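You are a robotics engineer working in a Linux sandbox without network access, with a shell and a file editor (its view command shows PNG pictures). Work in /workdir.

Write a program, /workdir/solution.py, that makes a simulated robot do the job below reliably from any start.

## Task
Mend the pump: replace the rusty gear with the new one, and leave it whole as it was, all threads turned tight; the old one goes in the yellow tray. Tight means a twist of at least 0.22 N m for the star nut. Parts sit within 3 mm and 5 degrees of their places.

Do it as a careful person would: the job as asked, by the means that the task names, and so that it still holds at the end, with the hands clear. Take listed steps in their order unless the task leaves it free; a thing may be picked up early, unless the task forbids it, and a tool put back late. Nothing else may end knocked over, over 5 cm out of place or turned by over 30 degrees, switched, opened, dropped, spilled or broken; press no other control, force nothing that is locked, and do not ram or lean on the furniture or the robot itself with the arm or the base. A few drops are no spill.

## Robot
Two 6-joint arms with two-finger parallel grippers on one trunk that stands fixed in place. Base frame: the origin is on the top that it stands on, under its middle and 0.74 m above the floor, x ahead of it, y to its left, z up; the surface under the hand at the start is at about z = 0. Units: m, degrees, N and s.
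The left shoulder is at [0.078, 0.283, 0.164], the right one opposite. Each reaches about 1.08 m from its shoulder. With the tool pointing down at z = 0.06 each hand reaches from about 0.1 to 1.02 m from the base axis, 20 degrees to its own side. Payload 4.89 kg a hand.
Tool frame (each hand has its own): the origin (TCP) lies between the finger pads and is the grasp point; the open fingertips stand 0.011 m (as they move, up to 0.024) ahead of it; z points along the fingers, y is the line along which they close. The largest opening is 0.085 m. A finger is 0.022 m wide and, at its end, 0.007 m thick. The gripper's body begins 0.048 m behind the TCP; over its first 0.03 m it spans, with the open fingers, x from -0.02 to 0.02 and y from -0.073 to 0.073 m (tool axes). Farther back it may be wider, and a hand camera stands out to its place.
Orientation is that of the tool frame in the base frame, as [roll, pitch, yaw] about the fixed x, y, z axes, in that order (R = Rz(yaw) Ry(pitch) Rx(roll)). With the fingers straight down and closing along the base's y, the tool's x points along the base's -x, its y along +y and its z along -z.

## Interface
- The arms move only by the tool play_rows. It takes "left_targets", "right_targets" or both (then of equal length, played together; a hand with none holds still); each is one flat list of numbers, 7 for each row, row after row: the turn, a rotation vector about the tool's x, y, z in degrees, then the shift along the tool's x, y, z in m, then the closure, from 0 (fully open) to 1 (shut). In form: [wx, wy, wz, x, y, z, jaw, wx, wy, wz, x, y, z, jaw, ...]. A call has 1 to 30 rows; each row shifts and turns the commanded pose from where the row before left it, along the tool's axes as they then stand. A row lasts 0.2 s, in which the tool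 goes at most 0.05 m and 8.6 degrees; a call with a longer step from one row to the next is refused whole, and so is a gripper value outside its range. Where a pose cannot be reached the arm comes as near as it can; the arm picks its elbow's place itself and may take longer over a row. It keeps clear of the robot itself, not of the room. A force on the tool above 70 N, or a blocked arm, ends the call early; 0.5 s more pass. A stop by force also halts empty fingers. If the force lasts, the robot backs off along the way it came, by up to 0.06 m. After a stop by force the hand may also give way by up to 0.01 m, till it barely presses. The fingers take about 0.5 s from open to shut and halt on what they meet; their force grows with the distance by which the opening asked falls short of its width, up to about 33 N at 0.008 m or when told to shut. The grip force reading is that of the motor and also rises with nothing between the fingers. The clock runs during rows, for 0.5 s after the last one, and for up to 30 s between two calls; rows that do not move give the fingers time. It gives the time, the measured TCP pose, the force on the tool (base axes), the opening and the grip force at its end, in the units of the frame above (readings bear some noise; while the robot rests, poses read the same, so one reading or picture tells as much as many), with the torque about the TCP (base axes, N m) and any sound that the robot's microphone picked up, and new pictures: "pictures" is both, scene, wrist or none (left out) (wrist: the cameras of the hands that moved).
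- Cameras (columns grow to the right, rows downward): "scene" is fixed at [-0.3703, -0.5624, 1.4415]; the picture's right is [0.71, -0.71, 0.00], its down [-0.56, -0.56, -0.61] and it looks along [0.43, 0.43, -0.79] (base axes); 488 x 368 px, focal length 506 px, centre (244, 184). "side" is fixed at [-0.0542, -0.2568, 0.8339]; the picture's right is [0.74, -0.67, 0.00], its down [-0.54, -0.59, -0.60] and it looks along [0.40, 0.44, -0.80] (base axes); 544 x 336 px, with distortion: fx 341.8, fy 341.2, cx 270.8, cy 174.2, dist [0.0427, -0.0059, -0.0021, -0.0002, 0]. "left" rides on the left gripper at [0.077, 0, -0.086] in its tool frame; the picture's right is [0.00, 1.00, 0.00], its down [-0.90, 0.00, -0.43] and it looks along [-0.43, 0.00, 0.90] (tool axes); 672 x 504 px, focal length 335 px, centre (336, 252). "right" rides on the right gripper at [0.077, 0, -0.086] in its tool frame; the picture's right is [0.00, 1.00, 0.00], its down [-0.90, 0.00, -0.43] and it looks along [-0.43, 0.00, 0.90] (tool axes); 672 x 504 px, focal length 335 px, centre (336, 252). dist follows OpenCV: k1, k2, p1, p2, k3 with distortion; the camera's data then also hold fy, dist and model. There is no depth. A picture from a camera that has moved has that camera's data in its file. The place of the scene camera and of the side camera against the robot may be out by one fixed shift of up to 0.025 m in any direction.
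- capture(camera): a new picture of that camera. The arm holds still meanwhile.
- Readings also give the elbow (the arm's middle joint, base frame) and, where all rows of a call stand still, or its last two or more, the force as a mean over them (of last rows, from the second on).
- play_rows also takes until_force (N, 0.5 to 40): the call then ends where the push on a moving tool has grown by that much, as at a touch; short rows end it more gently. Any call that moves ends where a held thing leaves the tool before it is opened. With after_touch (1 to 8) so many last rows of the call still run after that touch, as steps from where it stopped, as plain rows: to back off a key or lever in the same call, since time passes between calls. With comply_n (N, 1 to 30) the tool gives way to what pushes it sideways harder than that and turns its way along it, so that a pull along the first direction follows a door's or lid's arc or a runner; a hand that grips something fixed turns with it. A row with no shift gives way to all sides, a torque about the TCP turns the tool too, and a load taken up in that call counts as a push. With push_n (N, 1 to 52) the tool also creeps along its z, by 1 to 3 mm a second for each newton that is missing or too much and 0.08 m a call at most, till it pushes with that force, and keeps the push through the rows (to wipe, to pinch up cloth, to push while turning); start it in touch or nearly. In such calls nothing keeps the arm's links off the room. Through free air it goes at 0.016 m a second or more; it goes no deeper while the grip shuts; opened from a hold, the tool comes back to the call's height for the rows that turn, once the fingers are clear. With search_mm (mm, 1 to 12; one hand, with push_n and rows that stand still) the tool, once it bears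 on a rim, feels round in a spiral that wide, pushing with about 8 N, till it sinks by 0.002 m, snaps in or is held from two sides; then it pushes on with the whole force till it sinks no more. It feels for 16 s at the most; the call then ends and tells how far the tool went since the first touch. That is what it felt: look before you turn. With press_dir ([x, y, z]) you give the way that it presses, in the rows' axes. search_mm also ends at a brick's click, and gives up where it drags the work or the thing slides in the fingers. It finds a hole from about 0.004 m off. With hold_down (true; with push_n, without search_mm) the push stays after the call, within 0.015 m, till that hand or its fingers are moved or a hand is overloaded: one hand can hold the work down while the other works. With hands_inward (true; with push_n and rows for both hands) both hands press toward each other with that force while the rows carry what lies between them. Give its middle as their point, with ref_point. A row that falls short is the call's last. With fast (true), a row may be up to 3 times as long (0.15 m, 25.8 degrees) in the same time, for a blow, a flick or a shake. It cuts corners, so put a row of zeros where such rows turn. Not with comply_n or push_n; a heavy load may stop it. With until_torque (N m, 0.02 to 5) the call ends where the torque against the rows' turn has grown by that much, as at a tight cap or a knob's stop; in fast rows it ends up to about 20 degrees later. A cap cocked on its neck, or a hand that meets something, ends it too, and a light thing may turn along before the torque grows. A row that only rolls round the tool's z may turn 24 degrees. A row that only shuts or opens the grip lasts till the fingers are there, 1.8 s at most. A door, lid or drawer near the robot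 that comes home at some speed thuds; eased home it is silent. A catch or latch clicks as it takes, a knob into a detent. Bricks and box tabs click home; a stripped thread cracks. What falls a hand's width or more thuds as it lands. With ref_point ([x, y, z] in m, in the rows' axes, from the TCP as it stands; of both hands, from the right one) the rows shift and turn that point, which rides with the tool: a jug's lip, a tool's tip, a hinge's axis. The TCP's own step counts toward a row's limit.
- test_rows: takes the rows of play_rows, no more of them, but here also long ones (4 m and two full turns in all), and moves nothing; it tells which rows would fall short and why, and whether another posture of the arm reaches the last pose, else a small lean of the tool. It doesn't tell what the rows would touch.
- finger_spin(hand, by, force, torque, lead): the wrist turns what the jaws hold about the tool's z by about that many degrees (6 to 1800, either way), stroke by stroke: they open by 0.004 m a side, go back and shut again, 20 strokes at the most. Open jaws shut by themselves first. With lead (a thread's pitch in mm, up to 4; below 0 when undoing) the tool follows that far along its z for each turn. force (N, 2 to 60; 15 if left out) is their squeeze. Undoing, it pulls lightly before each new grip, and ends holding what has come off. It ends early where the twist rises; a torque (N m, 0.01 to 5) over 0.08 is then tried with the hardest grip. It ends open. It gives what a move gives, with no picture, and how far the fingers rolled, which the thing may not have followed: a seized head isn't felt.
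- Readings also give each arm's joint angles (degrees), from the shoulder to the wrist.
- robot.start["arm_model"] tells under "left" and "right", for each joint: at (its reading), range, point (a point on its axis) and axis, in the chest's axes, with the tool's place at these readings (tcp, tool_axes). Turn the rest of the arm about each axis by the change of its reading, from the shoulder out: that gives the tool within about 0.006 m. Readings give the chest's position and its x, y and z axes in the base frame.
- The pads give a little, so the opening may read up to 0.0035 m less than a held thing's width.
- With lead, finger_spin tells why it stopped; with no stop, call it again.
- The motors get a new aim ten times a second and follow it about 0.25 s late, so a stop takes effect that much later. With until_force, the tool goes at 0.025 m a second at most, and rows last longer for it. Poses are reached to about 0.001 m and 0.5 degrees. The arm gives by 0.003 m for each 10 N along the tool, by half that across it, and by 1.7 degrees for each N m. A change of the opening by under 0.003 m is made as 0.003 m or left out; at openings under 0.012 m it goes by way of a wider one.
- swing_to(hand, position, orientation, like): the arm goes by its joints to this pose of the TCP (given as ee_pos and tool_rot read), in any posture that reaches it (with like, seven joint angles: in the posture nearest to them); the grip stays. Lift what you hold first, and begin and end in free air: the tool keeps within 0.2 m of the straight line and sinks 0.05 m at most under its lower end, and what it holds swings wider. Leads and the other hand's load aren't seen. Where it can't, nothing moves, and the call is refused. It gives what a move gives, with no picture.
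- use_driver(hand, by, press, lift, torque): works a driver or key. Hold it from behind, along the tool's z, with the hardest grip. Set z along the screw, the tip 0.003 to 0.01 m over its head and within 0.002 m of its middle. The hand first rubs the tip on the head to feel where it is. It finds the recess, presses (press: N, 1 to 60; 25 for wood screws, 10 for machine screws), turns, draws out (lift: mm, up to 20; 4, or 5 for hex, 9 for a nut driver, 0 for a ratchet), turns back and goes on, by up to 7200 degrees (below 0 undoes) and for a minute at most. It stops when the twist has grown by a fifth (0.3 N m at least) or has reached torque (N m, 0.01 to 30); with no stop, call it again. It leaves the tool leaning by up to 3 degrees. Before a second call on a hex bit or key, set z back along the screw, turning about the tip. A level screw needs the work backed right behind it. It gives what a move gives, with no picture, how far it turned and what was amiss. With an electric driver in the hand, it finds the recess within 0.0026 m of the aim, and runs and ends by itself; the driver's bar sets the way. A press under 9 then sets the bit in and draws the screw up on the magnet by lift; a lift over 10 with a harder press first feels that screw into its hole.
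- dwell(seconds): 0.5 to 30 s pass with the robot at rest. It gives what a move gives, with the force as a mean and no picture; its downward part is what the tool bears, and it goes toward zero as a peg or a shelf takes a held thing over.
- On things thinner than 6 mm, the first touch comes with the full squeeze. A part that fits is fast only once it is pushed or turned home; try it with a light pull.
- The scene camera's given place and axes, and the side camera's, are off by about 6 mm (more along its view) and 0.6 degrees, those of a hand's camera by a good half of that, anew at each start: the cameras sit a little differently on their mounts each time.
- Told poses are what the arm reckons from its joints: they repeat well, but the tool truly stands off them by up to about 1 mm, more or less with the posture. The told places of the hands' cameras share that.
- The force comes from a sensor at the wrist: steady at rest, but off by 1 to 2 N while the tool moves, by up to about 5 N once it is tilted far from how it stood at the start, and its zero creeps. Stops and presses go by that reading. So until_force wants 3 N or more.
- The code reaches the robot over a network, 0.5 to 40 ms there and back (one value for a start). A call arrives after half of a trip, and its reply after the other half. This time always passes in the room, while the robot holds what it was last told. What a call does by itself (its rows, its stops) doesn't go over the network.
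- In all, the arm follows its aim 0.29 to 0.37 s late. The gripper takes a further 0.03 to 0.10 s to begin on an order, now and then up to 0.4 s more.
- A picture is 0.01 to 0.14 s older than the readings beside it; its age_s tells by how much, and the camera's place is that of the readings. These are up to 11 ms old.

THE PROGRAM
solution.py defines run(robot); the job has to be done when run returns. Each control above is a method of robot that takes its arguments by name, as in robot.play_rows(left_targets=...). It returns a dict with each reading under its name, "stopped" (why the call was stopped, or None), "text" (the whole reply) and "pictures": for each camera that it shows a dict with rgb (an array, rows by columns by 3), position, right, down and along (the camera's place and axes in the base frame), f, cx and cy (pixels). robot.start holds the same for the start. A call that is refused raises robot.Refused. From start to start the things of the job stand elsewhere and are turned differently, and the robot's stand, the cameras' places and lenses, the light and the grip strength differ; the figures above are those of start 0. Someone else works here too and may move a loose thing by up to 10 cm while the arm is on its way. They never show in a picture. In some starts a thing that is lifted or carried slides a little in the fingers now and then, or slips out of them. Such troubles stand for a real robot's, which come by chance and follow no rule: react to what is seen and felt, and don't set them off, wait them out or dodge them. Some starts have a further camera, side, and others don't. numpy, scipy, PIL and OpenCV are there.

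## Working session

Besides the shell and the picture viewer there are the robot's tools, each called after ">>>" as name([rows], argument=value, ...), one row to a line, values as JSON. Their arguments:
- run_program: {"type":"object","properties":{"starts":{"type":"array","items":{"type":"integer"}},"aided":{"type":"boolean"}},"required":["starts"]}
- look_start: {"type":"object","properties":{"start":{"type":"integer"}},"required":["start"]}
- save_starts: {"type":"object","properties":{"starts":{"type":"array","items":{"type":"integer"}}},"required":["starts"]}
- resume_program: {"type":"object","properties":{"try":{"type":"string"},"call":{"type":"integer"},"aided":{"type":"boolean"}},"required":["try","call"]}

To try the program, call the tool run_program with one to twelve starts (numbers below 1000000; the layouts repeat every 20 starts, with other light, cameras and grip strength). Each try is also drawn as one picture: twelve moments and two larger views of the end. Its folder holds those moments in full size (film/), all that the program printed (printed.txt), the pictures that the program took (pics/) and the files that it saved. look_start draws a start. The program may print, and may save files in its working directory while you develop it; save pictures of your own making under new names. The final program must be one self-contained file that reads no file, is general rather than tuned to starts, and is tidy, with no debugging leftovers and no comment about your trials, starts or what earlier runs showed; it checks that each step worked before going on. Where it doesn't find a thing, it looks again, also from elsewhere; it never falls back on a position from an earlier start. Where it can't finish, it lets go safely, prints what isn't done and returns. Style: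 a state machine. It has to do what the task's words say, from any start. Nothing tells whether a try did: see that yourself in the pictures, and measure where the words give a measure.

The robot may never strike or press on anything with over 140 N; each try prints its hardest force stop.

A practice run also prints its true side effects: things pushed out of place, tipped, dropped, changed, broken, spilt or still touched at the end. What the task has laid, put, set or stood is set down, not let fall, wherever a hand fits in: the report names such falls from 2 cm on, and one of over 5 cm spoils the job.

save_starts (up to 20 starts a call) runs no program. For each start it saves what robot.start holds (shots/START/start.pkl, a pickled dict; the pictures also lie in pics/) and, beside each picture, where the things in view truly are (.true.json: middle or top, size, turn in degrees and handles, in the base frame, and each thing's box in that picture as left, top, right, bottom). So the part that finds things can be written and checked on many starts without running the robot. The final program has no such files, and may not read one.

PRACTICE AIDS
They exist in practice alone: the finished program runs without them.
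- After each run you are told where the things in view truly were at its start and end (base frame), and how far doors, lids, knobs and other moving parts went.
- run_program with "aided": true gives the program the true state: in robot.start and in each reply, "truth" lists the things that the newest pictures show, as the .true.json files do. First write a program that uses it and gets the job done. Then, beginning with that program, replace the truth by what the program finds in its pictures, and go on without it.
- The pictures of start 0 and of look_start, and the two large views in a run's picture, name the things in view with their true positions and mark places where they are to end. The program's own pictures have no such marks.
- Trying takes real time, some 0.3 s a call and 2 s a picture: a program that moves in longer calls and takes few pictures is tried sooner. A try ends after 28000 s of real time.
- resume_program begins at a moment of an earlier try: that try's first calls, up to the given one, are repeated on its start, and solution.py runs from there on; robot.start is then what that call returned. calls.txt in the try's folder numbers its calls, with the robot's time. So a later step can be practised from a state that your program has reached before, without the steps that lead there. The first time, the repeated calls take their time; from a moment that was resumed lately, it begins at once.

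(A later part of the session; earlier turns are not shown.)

```bash
cd /workdir && ls && ls runs | tail -30 && wc -l src/* && cat build.sh && cat src/a_head.py src/b_parts.py
```

```text
__pycache__
build.sh
dev
pics
runs
shots
solution.py
src
start0
v
012_start5
012_start6
012_start7
012_start8
012_start9
013_start0
013_start1
013_start2
013_start3
013_start4
013_start5
014_start0
014_start2
014_start3
014_start4
014_start5
014_start6
015_start0
016_start10
016_start11
016_start12
016_start13
016_start14
016_start16
016_start17
016_start18
016_start19
016_start7
016_start8
016_start9
   83 src/a_head.py
  156 src/b_parts.py
  312 src/c_vision.py
   48 src/d_room.py
  158 src/e_arm.py
  108 src/f_plan.py
  583 src/g_job.py
 1448 total
#!/bin/bash
# build.sh [dev] [extra files]
cd /workdir
if [ "$1" = dev ]; then shift; cat src/[a-y]_*.py dev/z_dev.py "$@" > solution.py; else cat src/[a-y]_*.py > solution.py; fi
python3 -m py_compile solution.py && wc -l solution.py
"""Mend the gear pump with the right hand and its camera.

The pump is stripped (star nuts, cover, bearing plate), the rusty gear goes into the tray, the new
gear takes its place, and the pump is closed again and tightened.  Every part is found by fitting
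its edges to the hand camera's pictures; every contact is made under a force guard.

Lengths are metres and angles degrees, except in the drawings of the parts, which are in mm.
Poses are 4 x 4 matrices in the base frame.
"""
import itertools
import math
import re
from functools import cached_property

import cv2
import numpy as np
from scipy import ndimage
from scipy.spatial.transform import Rotation

MM = 0.001


# ---------------------------------------------------------------------------------------- poses

def frame(rotation=np.eye(3), position=(0, 0, 0)):
    pose = np.eye(4)
    pose[:3, :3], pose[:3, 3] = rotation, position
    return pose


def turn(axis, angle):
    return frame(Rotation.from_euler(axis, angle, degrees=True).as_matrix())


def shift(x=0.0, y=0.0, z=0.0):
    return frame(position=(x, y, z))


def level(x, y, z, yaw):
    return shift(x, y, z) @ turn('z', yaw)


def nudge(step):
    """The pose that shifts by step[:3] and turns by the rotation vector step[3:6]."""
    return frame(Rotation.from_rotvec(step[3:6], degrees=True).as_matrix(), step[:3])


def invert(pose):
    return frame(pose[:3, :3].T, -pose[:3, :3].T @ pose[:3, 3])


def apply(pose, points):
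    return points @ pose[:3, :3].T + pose[:3, 3]


def rotation_vector(rotation):
    return Rotation.from_matrix(rotation).as_rotvec(degrees=True)


def wrap(angle, period=360.0):
    return (angle + period / 2) % period - period / 2


def yaw_of(pose):
    return math.degrees(math.atan2(pose[1, 0] - pose[0, 1], pose[0, 0] + pose[1, 1]))


def tilt_of(pose):
    return math.degrees(math.acos(np.clip(pose[2, 2], -1, 1)))


def apart(a, b):
    """Distance between two poses as seen from above."""
    return float(np.linalg.norm(a[:2, 3] - b[:2, 3]))


DOWN = turn('y', 180)


def hand_pose(x, y, z, yaw, tilt=0.0):
    """Fingers down; a tilt of CAMERA_TILT makes the camera look straight down instead."""
    return level(x, y, z, yaw) @ DOWN @ turn('y', tilt)


# ---------------------------------------------------------------------------------------- parts

def circle(radius, x=0.0, y=0.0, corners=48, phase=0.0):
    angle = np.linspace(0, 2 * np.pi, corners, endpoint=False) + math.radians(phase)
    return np.stack([x + radius * np.cos(angle), y + radius * np.sin(angle)], 1)


def oblong(length, width, radius):
    arcs = []
    for quarter, (x, y) in enumerate([(1, 1), (-1, 1), (-1, -1), (1, -1)]):
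        arc = np.roll(circle(radius, x * (length / 2 - radius), y * (width / 2 - radius)), -12 * quarter, 0)
        arcs.append(arc[:13])
    return np.vstack(arcs)


def star():
    ring = circle(1.0, corners=96)
    return ring * (17.88 + 2.5 * np.cos(6 * np.arctan2(ring[:, 1], ring[:, 0])))[:, None]


def teeth():
    flank = [(13.9, 2.65), (18.0, 1.9), (20.3, 0.75)]
    tooth = np.array([(r, -half, 0) for r, half in flank] + [(r, half, 0) for r, half in flank[::-1]])
    return np.vstack([apply(turn('z', 30 * k), tooth)[:, :2] for k in range(12)])


class Prism:
    """A counter-clockwise outline drawn up from z0 to z1; `edges` names the rims that show well."""
    CELL = 0.5

    def __init__(self, outline, z0, z1, edges='top foot', hole=False):
        self.outline, self.z0, self.z1 = np.array(outline, float), z0, z1
        self.edges, self.hole = edges, hole

    @cached_property
    def _field(self):
        corner = self.outline.min(0) - 4
        size = np.ceil((self.outline.max(0) + 4 - corner) / self.CELL).astype(int)
        inside = np.zeros(size[::-1], np.uint8)
        cv2.fillPoly(inside, [np.round((self.outline - corner) / self.CELL * 16).astype(np.int32)], 1, shift=4)
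        field = ndimage.distance_transform_edt(1 - inside) - ndimage.distance_transform_edt(inside)
        return corner, size, field * self.CELL

    def distance(self, points):
        """Signed distance of points from the prism, in mm."""
        corner, size, field = self._field
        cell = (points[:, :2] - corner) / self.CELL
        index = np.clip(np.round(cell), 0, size - 1).astype(int)
        side = field[index[:, 1], index[:, 0]] + np.linalg.norm(cell - index, axis=1) * self.CELL
        cap = np.maximum(self.z0 - points[:, 2], points[:, 2] - self.z1)
        outside = np.hypot(np.maximum(side, 0), np.maximum(cap, 0))
        return outside + np.minimum(np.maximum(side, cap), 0)

    def rim(self, z, spacing):
        """Points along the outline at a height, and the directions in which it runs there."""
        loop = np.vstack([self.outline, self.outline[:1]])
        run = np.r_[0, np.cumsum(np.linalg.norm(np.diff(loop, axis=0), axis=1))]
        at = np.linspace(0, run[-1], max(16, int(run[-1] / spacing)), endpoint=False)

        def along(s):
            s = s % run[-1]
            return np.stack([np.interp(s, run, loop[:, 0]), np.interp(s, run, loop[:, 1]), z + 0 * s], 1)

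        way = along(at + 0.4) - along(at - 0.4)
        return along(at), way / np.linalg.norm(way, axis=1, keepdims=True)


class Shape:
    """A rigid part: its solid, its edges, and spots (x, y, z, colour) that tell it from others."""

    def __init__(self, prisms, spots=(), period=360, spacing=2.5):
        self.prisms, self.period = prisms, period
        self.spots = [(np.array(spot[:3]) * MM, spot[3]) for spot in spots]
        points, ways, caps, walls, skin = [], [], [], [], []
        for prism in prisms:
            for name, z, up in (('top', prism.z1, 1), ('foot', prism.z0, -1)):
                rim, way = prism.rim(z, spacing)
                skin.append(prism.rim(z, 8.0)[0])
                if name in prism.edges:
                    points.append(rim)
                    ways.append(way)
                    caps.append(np.tile([0, 0, up], (len(rim), 1)))
                    walls.append(np.cross(way, [0, 0, -1 if prism.hole else 1]))
        self.points, self.ways = np.vstack(points) * MM, np.vstack(ways)
        self.caps, self.walls = np.vstack(caps), np.vstack(walls)
        self.skin = np.vstack(skin) * MM
        self.height = self.skin[:, 2].max()
        self.radius = np.linalg.norm(self.skin[:, :2], axis=1).max()

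    def distance(self, points):
        """Signed distance of points, given in the part's frame, from its solid."""
        points = points / MM
        nearest = np.full(len(points), np.inf)
        for prism in self.prisms:
            distance = prism.distance(points)
            nearest = np.maximum(nearest, -distance) if prism.hole else np.minimum(nearest, distance)
        return nearest * MM

    def visible(self, eye):
        """Which edge points show from a place given in the part's frame."""
        sight = eye - self.points
        sight /= np.linalg.norm(sight, axis=1, keepdims=True)
        facing = np.maximum((sight * self.caps).sum(1), (sight * self.walls).sum(1) - 0.1) > 0.05
        steps = np.r_[1.5, 3:20:2, 22:110:4] * MM
        rays = self.points[facing, None] + sight[facing, None] * steps[:, None]
        facing[facing] = self.distance(rays.reshape(-1, 3)).reshape(-1, len(steps)).min(1) > -0.45 * MM
        return facing


STUD, AXLE = 51, 18
ARROW = [(-1, -2.5), (13.3, -2.5), (13.3, -7.8), (25, 0), (13.3, 7.8), (13.3, 2.5), (-1, 2.5)]


def ring_of_spots(radius, z, colour, count=6):
    return [(x, y, z, colour) for x, y in circle(radius, corners=count)]


def gear_shape(colour):
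    return Shape([Prism(teeth(), 0.4, 19.6), Prism(circle(9), 0, 38.5, ''), Prism(circle(7.55), 38.5, 40, 'top')],
                 [(0, 0, 40, colour)] + ring_of_spots(12, 20, colour), period=30, spacing=1.3)


NUT = Shape([Prism(circle(8), 0, 9, ''), Prism(star(), 9, 22), Prism(circle(4.5), -1, 22, 'top', True)],
            [(0, 0, 22, 'any')] + ring_of_spots(12, 22, 'dark'), period=60, spacing=1.5)
PLATE = Shape([Prism(oblong(130, 58, 16), 0, 10)]
              + [Prism(circle(r, x), -1, 10, 'top', True)
                 for r, x in ((4.75, STUD), (4.75, -STUD), (9.7, AXLE), (9.7, -AXLE))],
              [(0, 0, 10, 'yellow')] + [(x, y, 10, 'yellow') for x in (-48, 0, 48) for y in (-19, 19)], period=180)
COVER = Shape([Prism(oblong(130, 58, 16), 0, 18), Prism(ARROW, 17, 18, 'top')]
              + [Prism(circle(r, x), -1, 18, 'top', True) for r, x in ((4.9, STUD), (4.9, -STUD), (6.9, -AXLE))],
              [(15, 0, 18, 'red'), (6, 0, 18, 'red')] + [(x, y, 18, 'grey') for x in (-26, 0, 26) for y in (-19, 19)])
NEW_GEAR, OLD_GEAR = gear_shape('grey'), gear_shape('rust')
TRAY = Shape([Prism(oblong(160, 120, 8), 0, 25), Prism(oblong(154, 114, 5), 4, 26, '', True)],
             [(x, y, 4, 'yellow') for x in (-58, 0, 58) for y in (-38, 38)],
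             period=180, spacing=4)

HOUSING = [Prism(oblong(170, 80, 3), 0, 12, ''), Prism(oblong(124, 52, 14), 12, 50, ''),
           *[Prism(circle(7.1, x, y, 6, 30), 12, 17.4, 'top') for x in (74, -74) for y in (28, -28)],
           *[Prism(oblong(12, 24, 1) + (0, y), 24, 36, '') for y in (37, -37)]]
OPEN_PUMP = Shape([*HOUSING, *[Prism(circle(21.4, x), 30, 50, 'top', True) for x in (AXLE, -AXLE)],
                   *[Prism(circle(4, x), 50, 86, '') for x in (STUD, -STUD)],
                   *[Prism(circle(3, x), 86, 87, 'top') for x in (STUD, -STUD)],
                   Prism(circle(3.5, AXLE), 30, 45, 'top'), Prism(circle(17, -AXLE), 30, 50, ''),
                   Prism(circle(9, -AXLE), 50, 70, ''), Prism(circle(6, -AXLE), 70, 95, ''),
                   Prism(circle(4.75, -AXLE), 95, 96, 'top')], spacing=2)
DRIVE_GEAR = Shape([Prism(teeth(), 0, 19.6, 'top'), Prism(circle(9), 20, 40, ''), Prism(circle(6), 40, 66, '')],
                   period=30, spacing=1.3)
WHOLE_PUMP = Shape([*HOUSING, Prism(oblong(130, 58, 16), 50, 78, 'top'), Prism(ARROW, 77, 78, 'top'),
                    Prism(circle(6, -AXLE), 78, 96, ''),
                    *[Prism(circle(21, x), 84, 100, '') for x in (STUD, -STUD)],
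                    *[Prism(circle(4.45, x), 90, 100, 'top', True) for x in (STUD, -STUD)]],
                   [(15, 0, 78, 'red'), (6, 0, 78, 'red')]
                   + [(x, y, 78, 'grey') for x in (-12, 12) for y in (-20, 20)]
                   + [(x, y, 100, 'dark') for x in (STUD, -STUD) for y in (-11, 11)], spacing=2)
```

```bash
cd /workdir && cat src/g_job.py
```

```text
# ------------------------------------------------------------------------------------------ job

SURVEY = [hand_pose(x, y, 0.41, yaw, tilt) for x, y, yaw, tilt in
          [(0.44, -0.03, 90, 15), (0.24, -0.1, 90, 20), (0.2, 0.14, 90, 5), (0.42, 0.14, 90, 0),
           (0.3, 0.25, 180, 0), (0.2, 0.25, 90, 0), (0.3, -0.05, 0, 0), (0.3, -0.15, 180, 0), (0.45, -0.2, 90, 0)]]
LEFT_RETREAT = [hand_pose(x, y, 0.5, yaw) for x, y, yaw in [(0.4, 0.7, 45), (0.02, 0.92, 100), (-0.33, 0.75, 145)]]
BENCH_MIDDLE, BENCH_RADIUS = (0.25, 0.0), 0.45
SHAFT_TOP, STUD_TOP, TRAY_FLOOR = 0.096, 0.087, 0.004
LEAD, SPIN_OPENING = 0.00125 / 360, 0.06
SEATING_TORQUE, AIMED_TORQUE, LEAST_TORQUE = 0.08, 0.4, 0.3
ATTEMPTS = 7


class Job:
    """The state machine: each state is a method that does its work, checks it and returns the next."""

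    def __init__(self, robot):
        self.robot, self.arm, self.camera = robot, Arm(robot, 'right'), Camera()
        self.pump, self.tray = Thing('pump', WHOLE_PUMP), Thing('tray', TRAY, sure=0.55)
        idler = shift(AXLE * MM, 0, 0.03)
        self.old_gear = Part('rusty gear', OLD_GEAR, 'pump', idler, 0.0181, 30, 0.023, sure=0.35)
        self.new_gear = Part('new gear', NEW_GEAR, 'bench', idler, 0.0181, 30, 0.023, sure=0.45)
        self.plate = Part('bearing plate', PLATE, 'pump', shift(z=0.05), 0.058, 180, 0.0018)
        self.cover = Part('cover', COVER, 'pump', shift(z=0.06), 0.058, 180, 0.003, sure=0.6)
        self.nuts = [Part('front star nut', NUT, 'pump', shift(STUD * MM, 0, 0.078), 0.0357, 60, 0.011),
                     Part('rear star nut', NUT, 'pump', shift(-STUD * MM, 0, 0.078), 0.0357, 60, 0.011, 0.0945)]
        self.parts = [*self.nuts, self.cover, self.plate, self.old_gear, self.new_gear]
        self.planner = Planner(self.arm, [self.pump, self.tray, *self.parts])
        self.steps = [*(('take off', part) for part in self.parts[:4]), ('discard', self.old_gear),
                      *(('fit', part) for part in (self.new_gear, self.plate, self.cover)),
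                      *((task, nut) for nut in self.nuts for task in ('fit', 'tighten'))]
        self.views, self.sweep, self.setbacks = [], None, 0
        self.restart = self.make_room

    @property
    def task(self):
        return self.steps[0][0]

    @property
    def part(self):
        return self.steps[0][1]

    @property
    def bench(self):
        return self.pump.pose[2, 3]

    def run(self):
        state = self.restart
        while state:
            try:
                state = state()
            except (Slipped, Setback, self.robot.Refused) as trouble:
                state = self.after(trouble, state)

    def after(self, trouble, state):
        if isinstance(trouble, Slipped):
            self.part.place, self.part.pose = 'bench', at_height(self.arm.pose @ self.part.held, self.bench)
            trouble = f'the {self.part.name} slipped out of the fingers'
        print(f'{state.__name__}: {trouble}')
        self.setbacks += 1
        if state == self.give_up:
            return None
        return self.recover if self.setbacks < ATTEMPTS else self.give_up

    # ---- seeing

    def look(self):
        return View(self.robot.capture(camera='right')['pictures']['right'], self.arm.pose, self.arm.width, self.camera)

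    def shows_at(self, view, thing, pose):
        """Whether a thing shows at or very near a pose, which is then noted."""
        pose = refine([view], thing.shape, pose)
        if likeness(view, thing.shape, pose) < thing.sure:
            return False
        thing.seen_at(pose)
        return True

    def sight(self, view, thing, radius=0.13):
        """Whether a loose thing shows within a radius of where it was; its pose is then noted."""
        if self.shows_at(view, thing, thing.pose):
            return True
        twins = [other for other in self.parts if other is not thing and other.shape is thing.shape]
        for height in {self.bench, thing.pose[2, 3]}:
            poses = [pose for score, pose in detect(view, thing.shape, thing.pose[:2, 3], radius, shift(z=height))
                     if score > thing.sure and all(apart(pose, twin.pose) > 0.02 for twin in twins)]
            if poses:
                thing.seen_at(min(poses, key=lambda pose: apart(pose, thing.pose)))
                return True
        return False

    def notice_moves(self, view):
        """Look for the loose things in whose places the picture shows bare bench."""
        for thing in [self.tray, *self.parts]:
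            if thing.place == 'bench':
                spots = apply(invert(view.eye) @ thing.pose, np.array([spot for spot, _ in thing.shape.spots]))
                bare = sample(view.colours['bench'] & view.clear, view.pixels(spots), cv2.INTER_NEAREST)
                if bare.mean() > 0.2:
                    self.sight(view, thing)

    def seek(self, thing):
        """Look for a loose thing from over its last place, then from ever farther off."""
        x, y = thing.pose[:2, 3]
        near = [hand_pose(x, y, z, yaw) for z, yaw in ((0.17, 90), (0.27, 90), (0.25, 180), (0.25, 0), (0.25, -90))]
        outline = self.planner.outline(self.arm.opening)
        for count, pose in enumerate(near + SURVEY):
            if self.planner.clearance([pose], outline) > 0.005 and self.planner.go(pose):
                view = self.look()
                fell_back = thing in self.parts and apart(thing.pose, self.pump.pose @ thing.seat) < 0.05
                if (fell_back and self.see_in_pump(view, thing)
                        or self.sight(view, thing, 0.15 if count < len(near) else BENCH_RADIUS)):
                    return self.notice_moves(view)
        raise Setback(f'the {thing.name} is not to be found')

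    def see_in_pump(self, view, part):
        """Whether a part shows in its seat, or a nut on its stud; its turn and height are then noted."""
        seat = self.pump.pose @ part.seat
        heights = np.arange(0, 0.0081, 0.002) if part in self.nuts else [0.0]
        yaws = np.arange(0, part.shape.period, 10) if part.shape.period < 180 else [0.0]
        sigma = [0.0005, 0.0005, 0.001 if part in self.nuts else 0.0003, 0.1, 0.1, 5]
        poses = [refine([view], part.shape, seat @ level(0, 0, z, yaw), sigma, (4, 2, 1.5))
                 for z in heights for yaw in yaws]
        best = max(poses, key=lambda pose: likeness(view, part.shape, pose))
        if likeness(view, part.shape, best) < part.sure or apart(best, seat) > 0.003:
            return False
        part.place, part.pose = 'pump', level(*seat[:2, 3], max(best[2, 3], seat[2, 3]), yaw_of(best))
        return True

    def check_grip(self, view):
        """Measure how the part sits in the fingers; False if it does not show there."""
        score, held = pose_in_hand(view, self.part.shape, self.part.held)
        if score > self.part.sure:
            self.part.held = held
        return score > self.part.sure

    # ---- handling

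    def rise(self):
        """Draw the hand straight up from whatever it has been at."""
        target = self.planner.cruising(shift(z=0.005) @ self.arm.aim, self.planner.outline(self.arm.opening))
        self.arm.move(target)

    def let_go(self, place):
        part = self.part
        part.place, part.pose = place, self.arm.pose @ part.held
        self.arm.holding = None
        self.arm.grip(min(OPEN, part.width + 0.018))
        self.rise()

    def height_of_load(self):
        return (self.arm.pose @ self.part.held)[2, 3]

    def free_spots(self):
        """Poses on the bench for the held part, the handiest first, as long as they leave room."""
        part, planner = self.part, self.planner
        span = np.arange(-0.36, 0.361, 0.015)
        places = np.array([(*(self.pump.pose[:2, 3] + offset), 0.0) for offset in itertools.product(span, span)])
        free = planner.room.distance(places)
        for thing in planner.things:
            if thing.place == 'bench':
                places, free = (array[thing.distance(places + (0, 0, 0.002)) > 0.04] for array in (places, free))
        costs = (np.linalg.norm(places - self.pump.pose[:3, 3], axis=1) + 0.6 * np.maximum(0, 0.11 - free)
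                 + planner.crampedness(places))
        options = sorted((cost + 0.0004 * abs(turned), *place[:2], turned) for cost, place, gap in zip(costs, places, free)
                         if gap > 0.04 for turned in (0, -45, 45, -90, 90))
        in_hand = yaw_of(hand_pose(0, 0, 0, planner.HANDY_YAW) @ part.held)
        load, hand = apply(part.held, part.shape.skin), hand_points(part.width + 0.024)
        for margin in (0.032, 0.015):
            for _, x, y, turned in options:
                spot = level(x, y, self.bench, in_hand + turned)
                tool = [spot @ invert(part.held)]
                if planner.clearance(tool, load) > margin and planner.clearance(tool, hand) > margin / 2:
                    yield spot

    def carry_over(self, spots, leeway):
        """Carry the held part over the first of these poses that is in reach with leeway; returns that pose."""
        refused = []
        for spot in spots:
            if any(apart(spot, other) < 0.025 and abs(wrap(yaw_of(spot) - yaw_of(other))) < 20 for other in refused):
                continue
            tool = spot @ invert(self.part.held)
            around = [shift(*offset) @ tool for offset in circle(leeway, corners=6)]
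            if self.planner.go(shift(z=0.06) @ tool, then=[tool, *around]):
                return spot
            refused.append(spot)
            if len(refused) > 60:
                break
        raise Setback(f'no place for the {self.part.name} is in reach')

    def set_down(self, spot, place):
        """Lower the held part until it stands, and let go."""
        tool = spot @ invert(self.part.held)
        if not self.arm.feel(shift(z=0.012) @ tool, 4, step=0.005):
            if not self.arm.feel(shift(z=-0.008) @ tool, 4, step=0.002):
                raise Setback(f'the {self.part.name} met nothing to stand on')
        if self.height_of_load() > spot[2, 3] + 0.01:
            raise Setback(f'something is in the way of the {self.part.name}')
        self.let_go(place)
        self.part.pose = level(*self.part.pose[:2, 3], spot[2, 3], yaw_of(self.part.pose))

    def put_on_bench(self):
        for _ in range(3):
            spot = self.carry_over(self.free_spots(), 0.03)
            view = self.look()
            self.notice_moves(view)
            self.check_grip(view)
            if self.planner.clearance([spot @ invert(self.part.held)], self.planner.outline(SHUT)) > 0.008:
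                return self.set_down(spot, 'bench')
        raise Setback('the bench has no free place')

    def sweeps(self, nut_yaw, tool_pose):
        """Half turns of the wrist, as lists of poses by rising yaw, that begin square to a nut's lobes."""
        outline, options = hand_points(SPIN_OPENING), []
        bearing = self.arm.bearing(tool_pose(0))
        for low in bearing + wrap(nut_yaw + np.arange(0, 360, 60) - bearing):
            if -165 < low - bearing < -15:
                poses = [tool_pose(low + turned) for turned in range(0, 181, 30)]
                gap = self.planner.clearance(poses, outline, [self.pump])
                options.append((abs(low - 30) / 180 - 100 * min(gap, 0.02), low, poses))
        return [(low, poses) for _, low, poses in sorted(options, key=lambda option: option[0])]

    def regrip(self, yaw):
        """Let go of the nut on its stud, roll to a yaw and grip it again."""
        arm, heading = self.arm, self.arm.heading(self.arm.aim)
        arm.play(arm.rest(SPIN_OPENING) + arm.rows([self.part.tool_pose(heading)], SPIN_OPENING)
                 + arm.roll(yaw - heading, 0, SPIN_OPENING), free=True)
        arm.play(arm.rows([self.part.tool_pose(yaw)], SPIN_OPENING) + arm.rest(SHUT))
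        if not -0.003 < arm.width - self.part.width < 0.006:
            raise Setback(f'the {self.part.name} is not between the fingers')

    def held_by_thread(self):
        """Pull lightly at the gripped nut; if it holds, ease off again."""
        arm, before = self.arm, self.arm.pose[2, 3]
        arm.play(arm.rows([at_height(arm.aim, before + 0.0035)], SHUT) + arm.rest(SHUT, 2))
        if arm.pose[2, 3] - before > 0.0017:
            return False
        arm.play(arm.rows([at_height(arm.aim, before)], SHUT))
        return True

    def work_in(self, tool, twist):
        """Press the held part on lightly and feel round with it, so that it may drop home."""
        arm = self.arm
        tool, axis = at_height(tool, arm.aim[2, 3]), (tool @ self.part.held)[:3, 3]
        poses = [shift(*axis) @ level(size * 0.0016 * math.cos(k), size * 0.0016 * math.sin(k), 0,
                                      size * twist * math.sin(0.7 * k)) @ shift(*-axis) @ tool
                 for k, size in enumerate(np.r_[np.linspace(0.3, 1, 22), 0.5, 0])]
        arm.play(arm.rows(poses, SHUT) + arm.rest(SHUT, 2), push_n=6)

    # ---- states: getting to know the bench

    def make_room(self):
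        left = Arm(self.robot, 'left')
        left.move(at_height(left.aim, 0.48), *LEFT_RETREAT)
        self.arm.move(at_height(self.arm.aim, 0.42))
        self.restart = self.survey
        return self.survey

    def survey(self):
        wanted = [self.pump, self.tray, self.new_gear]
        self.views, hits = [], {thing: [] for thing in wanted}
        for pose in SURVEY:
            if not self.planner.go(pose, OPEN):
                continue
            self.views.append(self.look())
            for thing in wanted:
                hits[thing] += [pose for score, pose in detect(self.views[-1], thing.shape, BENCH_MIDDLE, BENCH_RADIUS)
                                if score > thing.sure]
            if len(self.views) >= 4 + self.setbacks and all(hits.values()):
                break
        for thing in wanted:
            if not hits[thing]:
                raise Setback(f'the {thing.name} is not to be found')
            thing.pose = max(hits[thing], key=lambda pose: sum(
                likeness(view, thing.shape, refine([view], thing.shape, pose)) ** 2 for view in self.views))
        self.planner.room = Room(self.views, wanted)
        return self.measure_pump

    def measure_pump(self):
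        x, y = self.pump.pose[:2, 3]
        outline, close = hand_points(OPEN), []
        overhead = hand_pose(0, 0, 0, 90, CAMERA_TILT)
        overhead = shift(*((x, y, 0.298) - (overhead @ CAMERA_MOUNT)[:3, 3])) @ overhead
        for pose in [overhead] + [hand_pose(x, y, 0.18, yaw) for yaw in (210, 150, 30, 90, -30)]:
            for higher in (0.0, 0.04, 0.08):
                raised = shift(z=higher) @ pose
                if len(close) < 5 and self.planner.clearance([raised], outline) > 0 and self.planner.go(raised):
                    close.append(self.look())
                    break
        if len(close) < 3:
            raise Setback('the pump cannot be seen from near by')
        self.pump.pose = calibrate(close + self.views, calibrate(close, self.pump.pose))
        if np.median([likeness(view, WHOLE_PUMP, self.pump.pose) for view in close]) < self.pump.sure:
            self.camera.mount = CAMERA_MOUNT
            raise Setback('the pump does not look as it should')
        for thing in (self.tray, self.new_gear):
            thing.pose = refine(self.views, thing.shape, at_height(thing.pose, self.bench))
        for part in self.parts[:5]:
            part.pose = self.pump.pose @ part.seat
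        self.planner.room = Room(self.views + close, [self.pump, self.tray, self.new_gear])
        self.restart, self.setbacks = self.begin_step, 0
        return self.begin_step

    # ---- states: one step

    def begin_step(self):
        if self.part is self.new_gear:
            return self.read_teeth
        return self.find

    def end_step(self):
        self.steps.pop(0)
        self.setbacks = 0
        if not self.steps:
            self.restart = self.inspect
        return self.restart

    def read_teeth(self):
        """See that the pocket is empty, and how the new gear must be turned to mesh."""
        drive = self.pump.pose @ shift(-AXLE * MM, 0, 0.03)
        for yaw in (90, 30, 150):
            if self.planner.go(hand_pose(*drive[:2, 3], 0.15, yaw), OPEN):
                view = self.look()
                poses = [refine([view], DRIVE_GEAR, drive @ turn('z', start), [0.0005, 0.0005, 0.0002, 0.1, 0.1, 5],
                                (4, 2, 1.5, 1.5)) for start in (0, 10, 20)]
                best = max(poses, key=lambda pose: likeness(view, DRIVE_GEAR, pose))
                if likeness(view, DRIVE_GEAR, best) > 0.45:
                    self.new_gear.seat = level(AXLE * MM, 0, 0.03, 15 - yaw_of(invert(drive) @ best))
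                    return self.find
        raise Setback('the drive gear does not show')

    def find(self):
        part = self.part
        if part.place != 'pump':
            self.seek(part)
        elif not any(self.planner.go(hand_pose(*part.pose[:2, 3], 0.16, yaw), OPEN)
                     and self.see_in_pump(self.look(), part) for yaw in (90, 30, 150)):
            part.place, part.pose = 'bench', at_height(part.pose, self.bench)
            raise Setback(f'the {part.name} does not show in the pump')
        return self.reach_for_nut if part in self.nuts and part.place == 'pump' else self.reach

    def reach(self):
        """Bring the open hand over the part, turned the way that leaves most room."""
        part, planner, options = self.part, self.planner, []
        if part.place == 'pump':
            yaws, ignore = yaw_of(self.pump.pose) + np.array([0, 180]), [self.pump]
        else:
            yaws, ignore = yaw_of(part.pose) + np.arange(0, 360, part.flats), [part]
        for yaw, slack in itertools.product(yaws, (0.024, 0.01)):
            tool, opening = part.tool_pose(yaw), min(OPEN, part.width + slack)
            cost = planner.awkwardness(tool) - 20 * slack
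            if self.task == 'fit' and part.flats == 180:
                cost += 2 * planner.awkwardness(self.pump.pose @ part.seat @ invert(part.pose) @ tool)
            gap = planner.clearance([tool], hand_points(opening), ignore)
            options.append((cost - 200 * min(gap, 0.01) + 10 * (gap < 0), yaw, opening))
        for _, yaw, opening in sorted(options):
            tool = part.tool_pose(yaw)
            if planner.go(shift(z=0.05) @ tool, opening, then=[tool]):
                return self.grasp
        raise Setback(f'the {part.name} is out of reach')

    def grasp(self):
        part, arm = self.part, self.arm
        yaw = arm.heading(arm.aim)
        if part.place != 'pump':
            expected = part.pose
            if not self.shows_at(self.look(), part, expected):
                raise Setback(f'the {part.name} is no longer where it was')
            yaw += wrap(yaw_of(part.pose) - yaw_of(expected))
            arm.move(shift(z=0.045) @ part.tool_pose(yaw))
        if arm.feel(part.tool_pose(yaw), 5, step=0.004):
            raise Setback(f'the fingers met something over the {part.name}')
        if part.place != 'pump' and not self.shows_at(self.look(), part, part.pose):
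            raise Setback(f'the {part.name} is no longer where it was')
        opening = arm.opening
        arm.grip(SHUT)
        if abs(arm.width - part.width) > 0.002:
            arm.grip(opening)
            raise Setback(f'the fingers did not close on the {part.name} as they should')
        part.held = invert(arm.pose) @ part.pose
        if part.place != 'pump' and self.shows_at(self.look(), part, part.pose):
            part.held = invert(arm.pose) @ part.pose
        return self.lift

    def reach_for_nut(self):
        nut = self.part
        for self.sweep, poses in self.sweeps(yaw_of(nut.pose), nut.tool_pose):
            if self.task == 'tighten':
                poses.reverse()
            if self.planner.go(shift(z=0.025) @ poses[0], SPIN_OPENING, then=poses[::3]):
                if self.arm.feel(poses[0], 5, step=0.004):
                    raise Setback(f'the fingers met something over the {nut.name}')
                return self.run_down if self.task == 'tighten' else self.unscrew
        raise Setback(f'the {nut.name} is out of reach')

    def unscrew(self):
        nut, arm = self.part, self.arm
        for _ in range(20):
            self.regrip(self.sweep)
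            arm.play(arm.roll(180, 180 * LEAD, SHUT))
            nut.pose = at_height(nut.pose, min(nut.pose[2, 3] + 180 * LEAD, self.bench + STUD_TOP - 0.001))
            held = invert(arm.pose) @ level(*nut.pose[:3, 3], arm.heading(arm.pose))
            if nut.pose[2, 3] > self.bench + STUD_TOP - 0.004 and not self.held_by_thread():
                nut.held = held
                return self.lift
        raise Setback(f'the {nut.name} does not come off')

    def lift(self):
        part, arm = self.part, self.arm
        in_pump = part.place == 'pump'
        part.place, arm.holding = 'hand', arm.width
        if in_pump and arm.feel(shift(z=SHAFT_TOP + 0.006 - self.height_of_load()) @ arm.aim, 25, step=0.005):
            arm.feel(shift(z=part.pose[2, 3] - self.height_of_load()) @ arm.aim, 30)
            self.let_go('pump')
            raise Setback(f'the {part.name} jams')
        if self.task == 'fit':
            return self.offer_nut if part in self.nuts else self.fit
        return self.park if self.task == 'take off' else self.discard

    def park(self):
        self.put_on_bench()
        if not self.sight(self.look(), self.part):
            self.seek(self.part)
        return self.end_step

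    def in_tray(self):
        return bool(np.all(np.abs((invert(self.tray.pose) @ self.old_gear.pose)[:2, 3]) < (0.065, 0.045)))

    def discard(self):
        gear, tray = self.part, self.tray
        in_hand = yaw_of(hand_pose(0, 0, 0, self.planner.HANDY_YAW) @ gear.held)
        options = sorted(itertools.product((0, -0.04, 0.04), (0, -0.025, 0.025), (0, -45, 45, -90, 90)),
                         key=lambda option: math.hypot(*option[:2]) + 0.0004 * abs(option[2]))
        outline = self.planner.outline(gear.width + 0.018)
        spots = [level(*apply(tray.pose, np.array([x, y, TRAY_FLOOR])), in_hand + turned) for x, y, turned in options]
        spots = [spot for spot in spots if self.planner.clearance([spot @ invert(gear.held)], outline, [tray]) > 0.005]
        spot = self.carry_over(spots, 0.005)
        expected, view = tray.pose, self.look()
        if not self.sight(view, tray):
            self.seek(tray)
            self.setbacks += 0.5
            return self.discard
        if apart(tray.pose, expected) > 0.008:
            self.setbacks += 0.5
            return self.discard
        self.check_grip(view)
        self.set_down(spot, 'bench')
        view = self.look()
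        for thing in (tray, gear):
            if not self.sight(view, thing):
                self.seek(thing)
        if not self.in_tray():
            raise Setback('the rusty gear is not in the tray')
        return self.end_step

    def fit(self):
        part, arm = self.part, self.arm
        seat = self.pump.pose @ part.seat
        if part.shape.period < 180:
            seat = min((seat @ turn('z', yaw) for yaw in range(0, 360, part.shape.period)),
                       key=lambda pose: abs(wrap(yaw_of(pose @ invert(part.held) @ DOWN) - yaw_of(self.pump.pose), 180))
                       + 20 * self.planner.awkwardness(pose @ invert(part.held)))
        hover = at_height(seat, self.bench + SHAFT_TOP + 0.015)
        if not self.planner.go(hover @ invert(part.held), then=[seat @ invert(part.held)]):
            raise Setback(f'the seat of the {part.name} is out of reach')
        if not self.check_grip(self.look()):
            raise Setback(f'the {part.name} does not show in the fingers')
        arm.move(shift(z=-0.008) @ hover @ invert(part.held))
        for attempt in range(6):
            if not arm.feel(shift(z=-0.009) @ seat @ invert(part.held), 7):
                raise Setback(f'the {part.name} met no seat')
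            if self.height_of_load() > seat[2, 3] + 0.005:
                self.check_grip(self.look())
            if self.height_of_load() < seat[2, 3] + 0.005:
                self.let_go('pump')
                if not self.see_in_pump(self.look(), part):
                    raise Setback(f'the {part.name} does not show in its seat')
                return self.end_step
            tool = seat @ invert(part.held)
            if attempt % 2:
                self.work_in(tool, 5 if part is self.new_gear else 1.2)
            arm.move(at_height(tool, arm.pose[2, 3] + 0.003))
        raise Setback(f'the {part.name} does not go home')

    def offer_nut(self):
        """Set the held nut on the tip of its stud."""
        nut, arm = self.part, self.arm
        x, y = (self.pump.pose @ nut.seat)[:2, 3]

        def tool_pose(yaw):
            return level(x, y, self.bench + STUD_TOP, yaw_of(hand_pose(0, 0, 0, yaw) @ nut.held)) @ invert(nut.held)

        for self.sweep, poses in self.sweeps(30, tool_pose):
            if self.planner.go(shift(z=0.02) @ poses[-1], then=poses[::-3]):
                break
        else:
            raise Setback(f'the stud of the {nut.name} is out of reach')
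        if not self.check_grip(self.look()):
            raise Setback(f'the {nut.name} does not show in the fingers')
        tool = tool_pose(self.sweep + 180)
        arm.move(shift(z=0.008) @ tool)
        if not arm.feel(shift(z=-0.009) @ tool, 4, step=0.002):
            raise Setback(f'the {nut.name} missed its stud')
        return self.start_thread

    def start_thread(self):
        nut, arm = self.part, self.arm
        nut.pose = at_height(self.pump.pose @ nut.seat, self.height_of_load())
        axis, pressed = nut.pose[:3, 3], shift(z=-0.0015) @ arm.aim
        arm.play(arm.rows([shift(*axis) @ level(0, 0, -turned * LEAD, -turned) @ shift(*-axis) @ pressed
                           for turned in np.linspace(0, 180, 24)], SHUT))
        if not self.held_by_thread():
            raise Setback(f'the thread of the {nut.name} has not caught')
        self.let_go('pump')
        return self.end_step

    def run_down(self):
        """Spin the nut down its stud until it bears on the cover."""
        nut, arm = self.part, self.arm
        lowest = (self.pump.pose @ nut.seat)[2, 3]
        for _ in range(20):
            self.regrip(self.sweep + 180)
            speed = 8 if nut.pose[2, 3] < lowest + 0.0022 else 24
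            if arm.play(arm.roll(-180, -180 * LEAD, SHUT, speed), until_torque=SEATING_TORQUE):
                return self.tighten
            nut.pose = at_height(nut.pose, max(lowest, nut.pose[2, 3] - 180 * LEAD))
        raise Setback(f'the {nut.name} does not run down')

    def tighten(self):
        nut, arm = self.part, self.arm
        heading = arm.heading(arm.aim)
        self.regrip(heading + 60 * ((self.sweep + 181 - heading) // 60))
        torques, width, most = [arm.torque], arm.width, 0.0
        for _ in range(25):
            arm.play(arm.roll(-3, 0, SHUT) + arm.rest(SHUT, 2))
            torques.append(arm.torque)
            most = max(most, np.mean(torques[-2:]) - torques[0])
            if most > AIMED_TORQUE or arm.width > width + 0.001:
                break
        arm.grip(SPIN_OPENING)
        self.rise()
        if most < LEAST_TORQUE:
            raise Setback(f'the {nut.name} is not tight yet')
        if not self.see_in_pump(self.look(), nut) or nut.pose[2, 3] > (self.pump.pose @ nut.seat)[2, 3] + 0.002:
            raise Setback(f'the {nut.name} is not down on the cover')
        return self.end_step

    # ---- states: setbacks and the end

    def recover(self):
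        """Get the hand free and empty, so that the step can begin anew."""
        if self.steps and self.part.place == 'hand':
            self.rise()
            self.put_on_bench()
        else:
            if self.arm.opening < 0.01:
                self.arm.grip(min(OPEN, self.arm.width + 0.018))
            self.rise()
            self.arm.grip(OPEN)
        return self.restart

    def inspect(self):
        if not self.planner.go(hand_pose(*self.pump.pose[:2, 3], 0.2, 90), OPEN):
            raise Setback('the pump is out of reach')
        if likeness(self.look(), WHOLE_PUMP, self.pump.pose) < self.pump.sure:
            raise Setback('the pump does not look whole')
        self.seek(self.tray)
        self.seek(self.old_gear)
        if not self.in_tray():
            self.steps, self.restart = [('discard', self.old_gear)], self.begin_step
            return self.begin_step
        self.arm.move(at_height(self.arm.aim, 0.27))
        print('The pump is mended and the rusty gear is in the tray.')
        return None

    def give_up(self):
        undone = [f'{task} the {part.name}' for task, part in self.steps] or ['the last check']
        print('Not done: ' + ', '.join(undone))
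        self.recover()
        return None


def run(robot):
    Job(robot).run()
```

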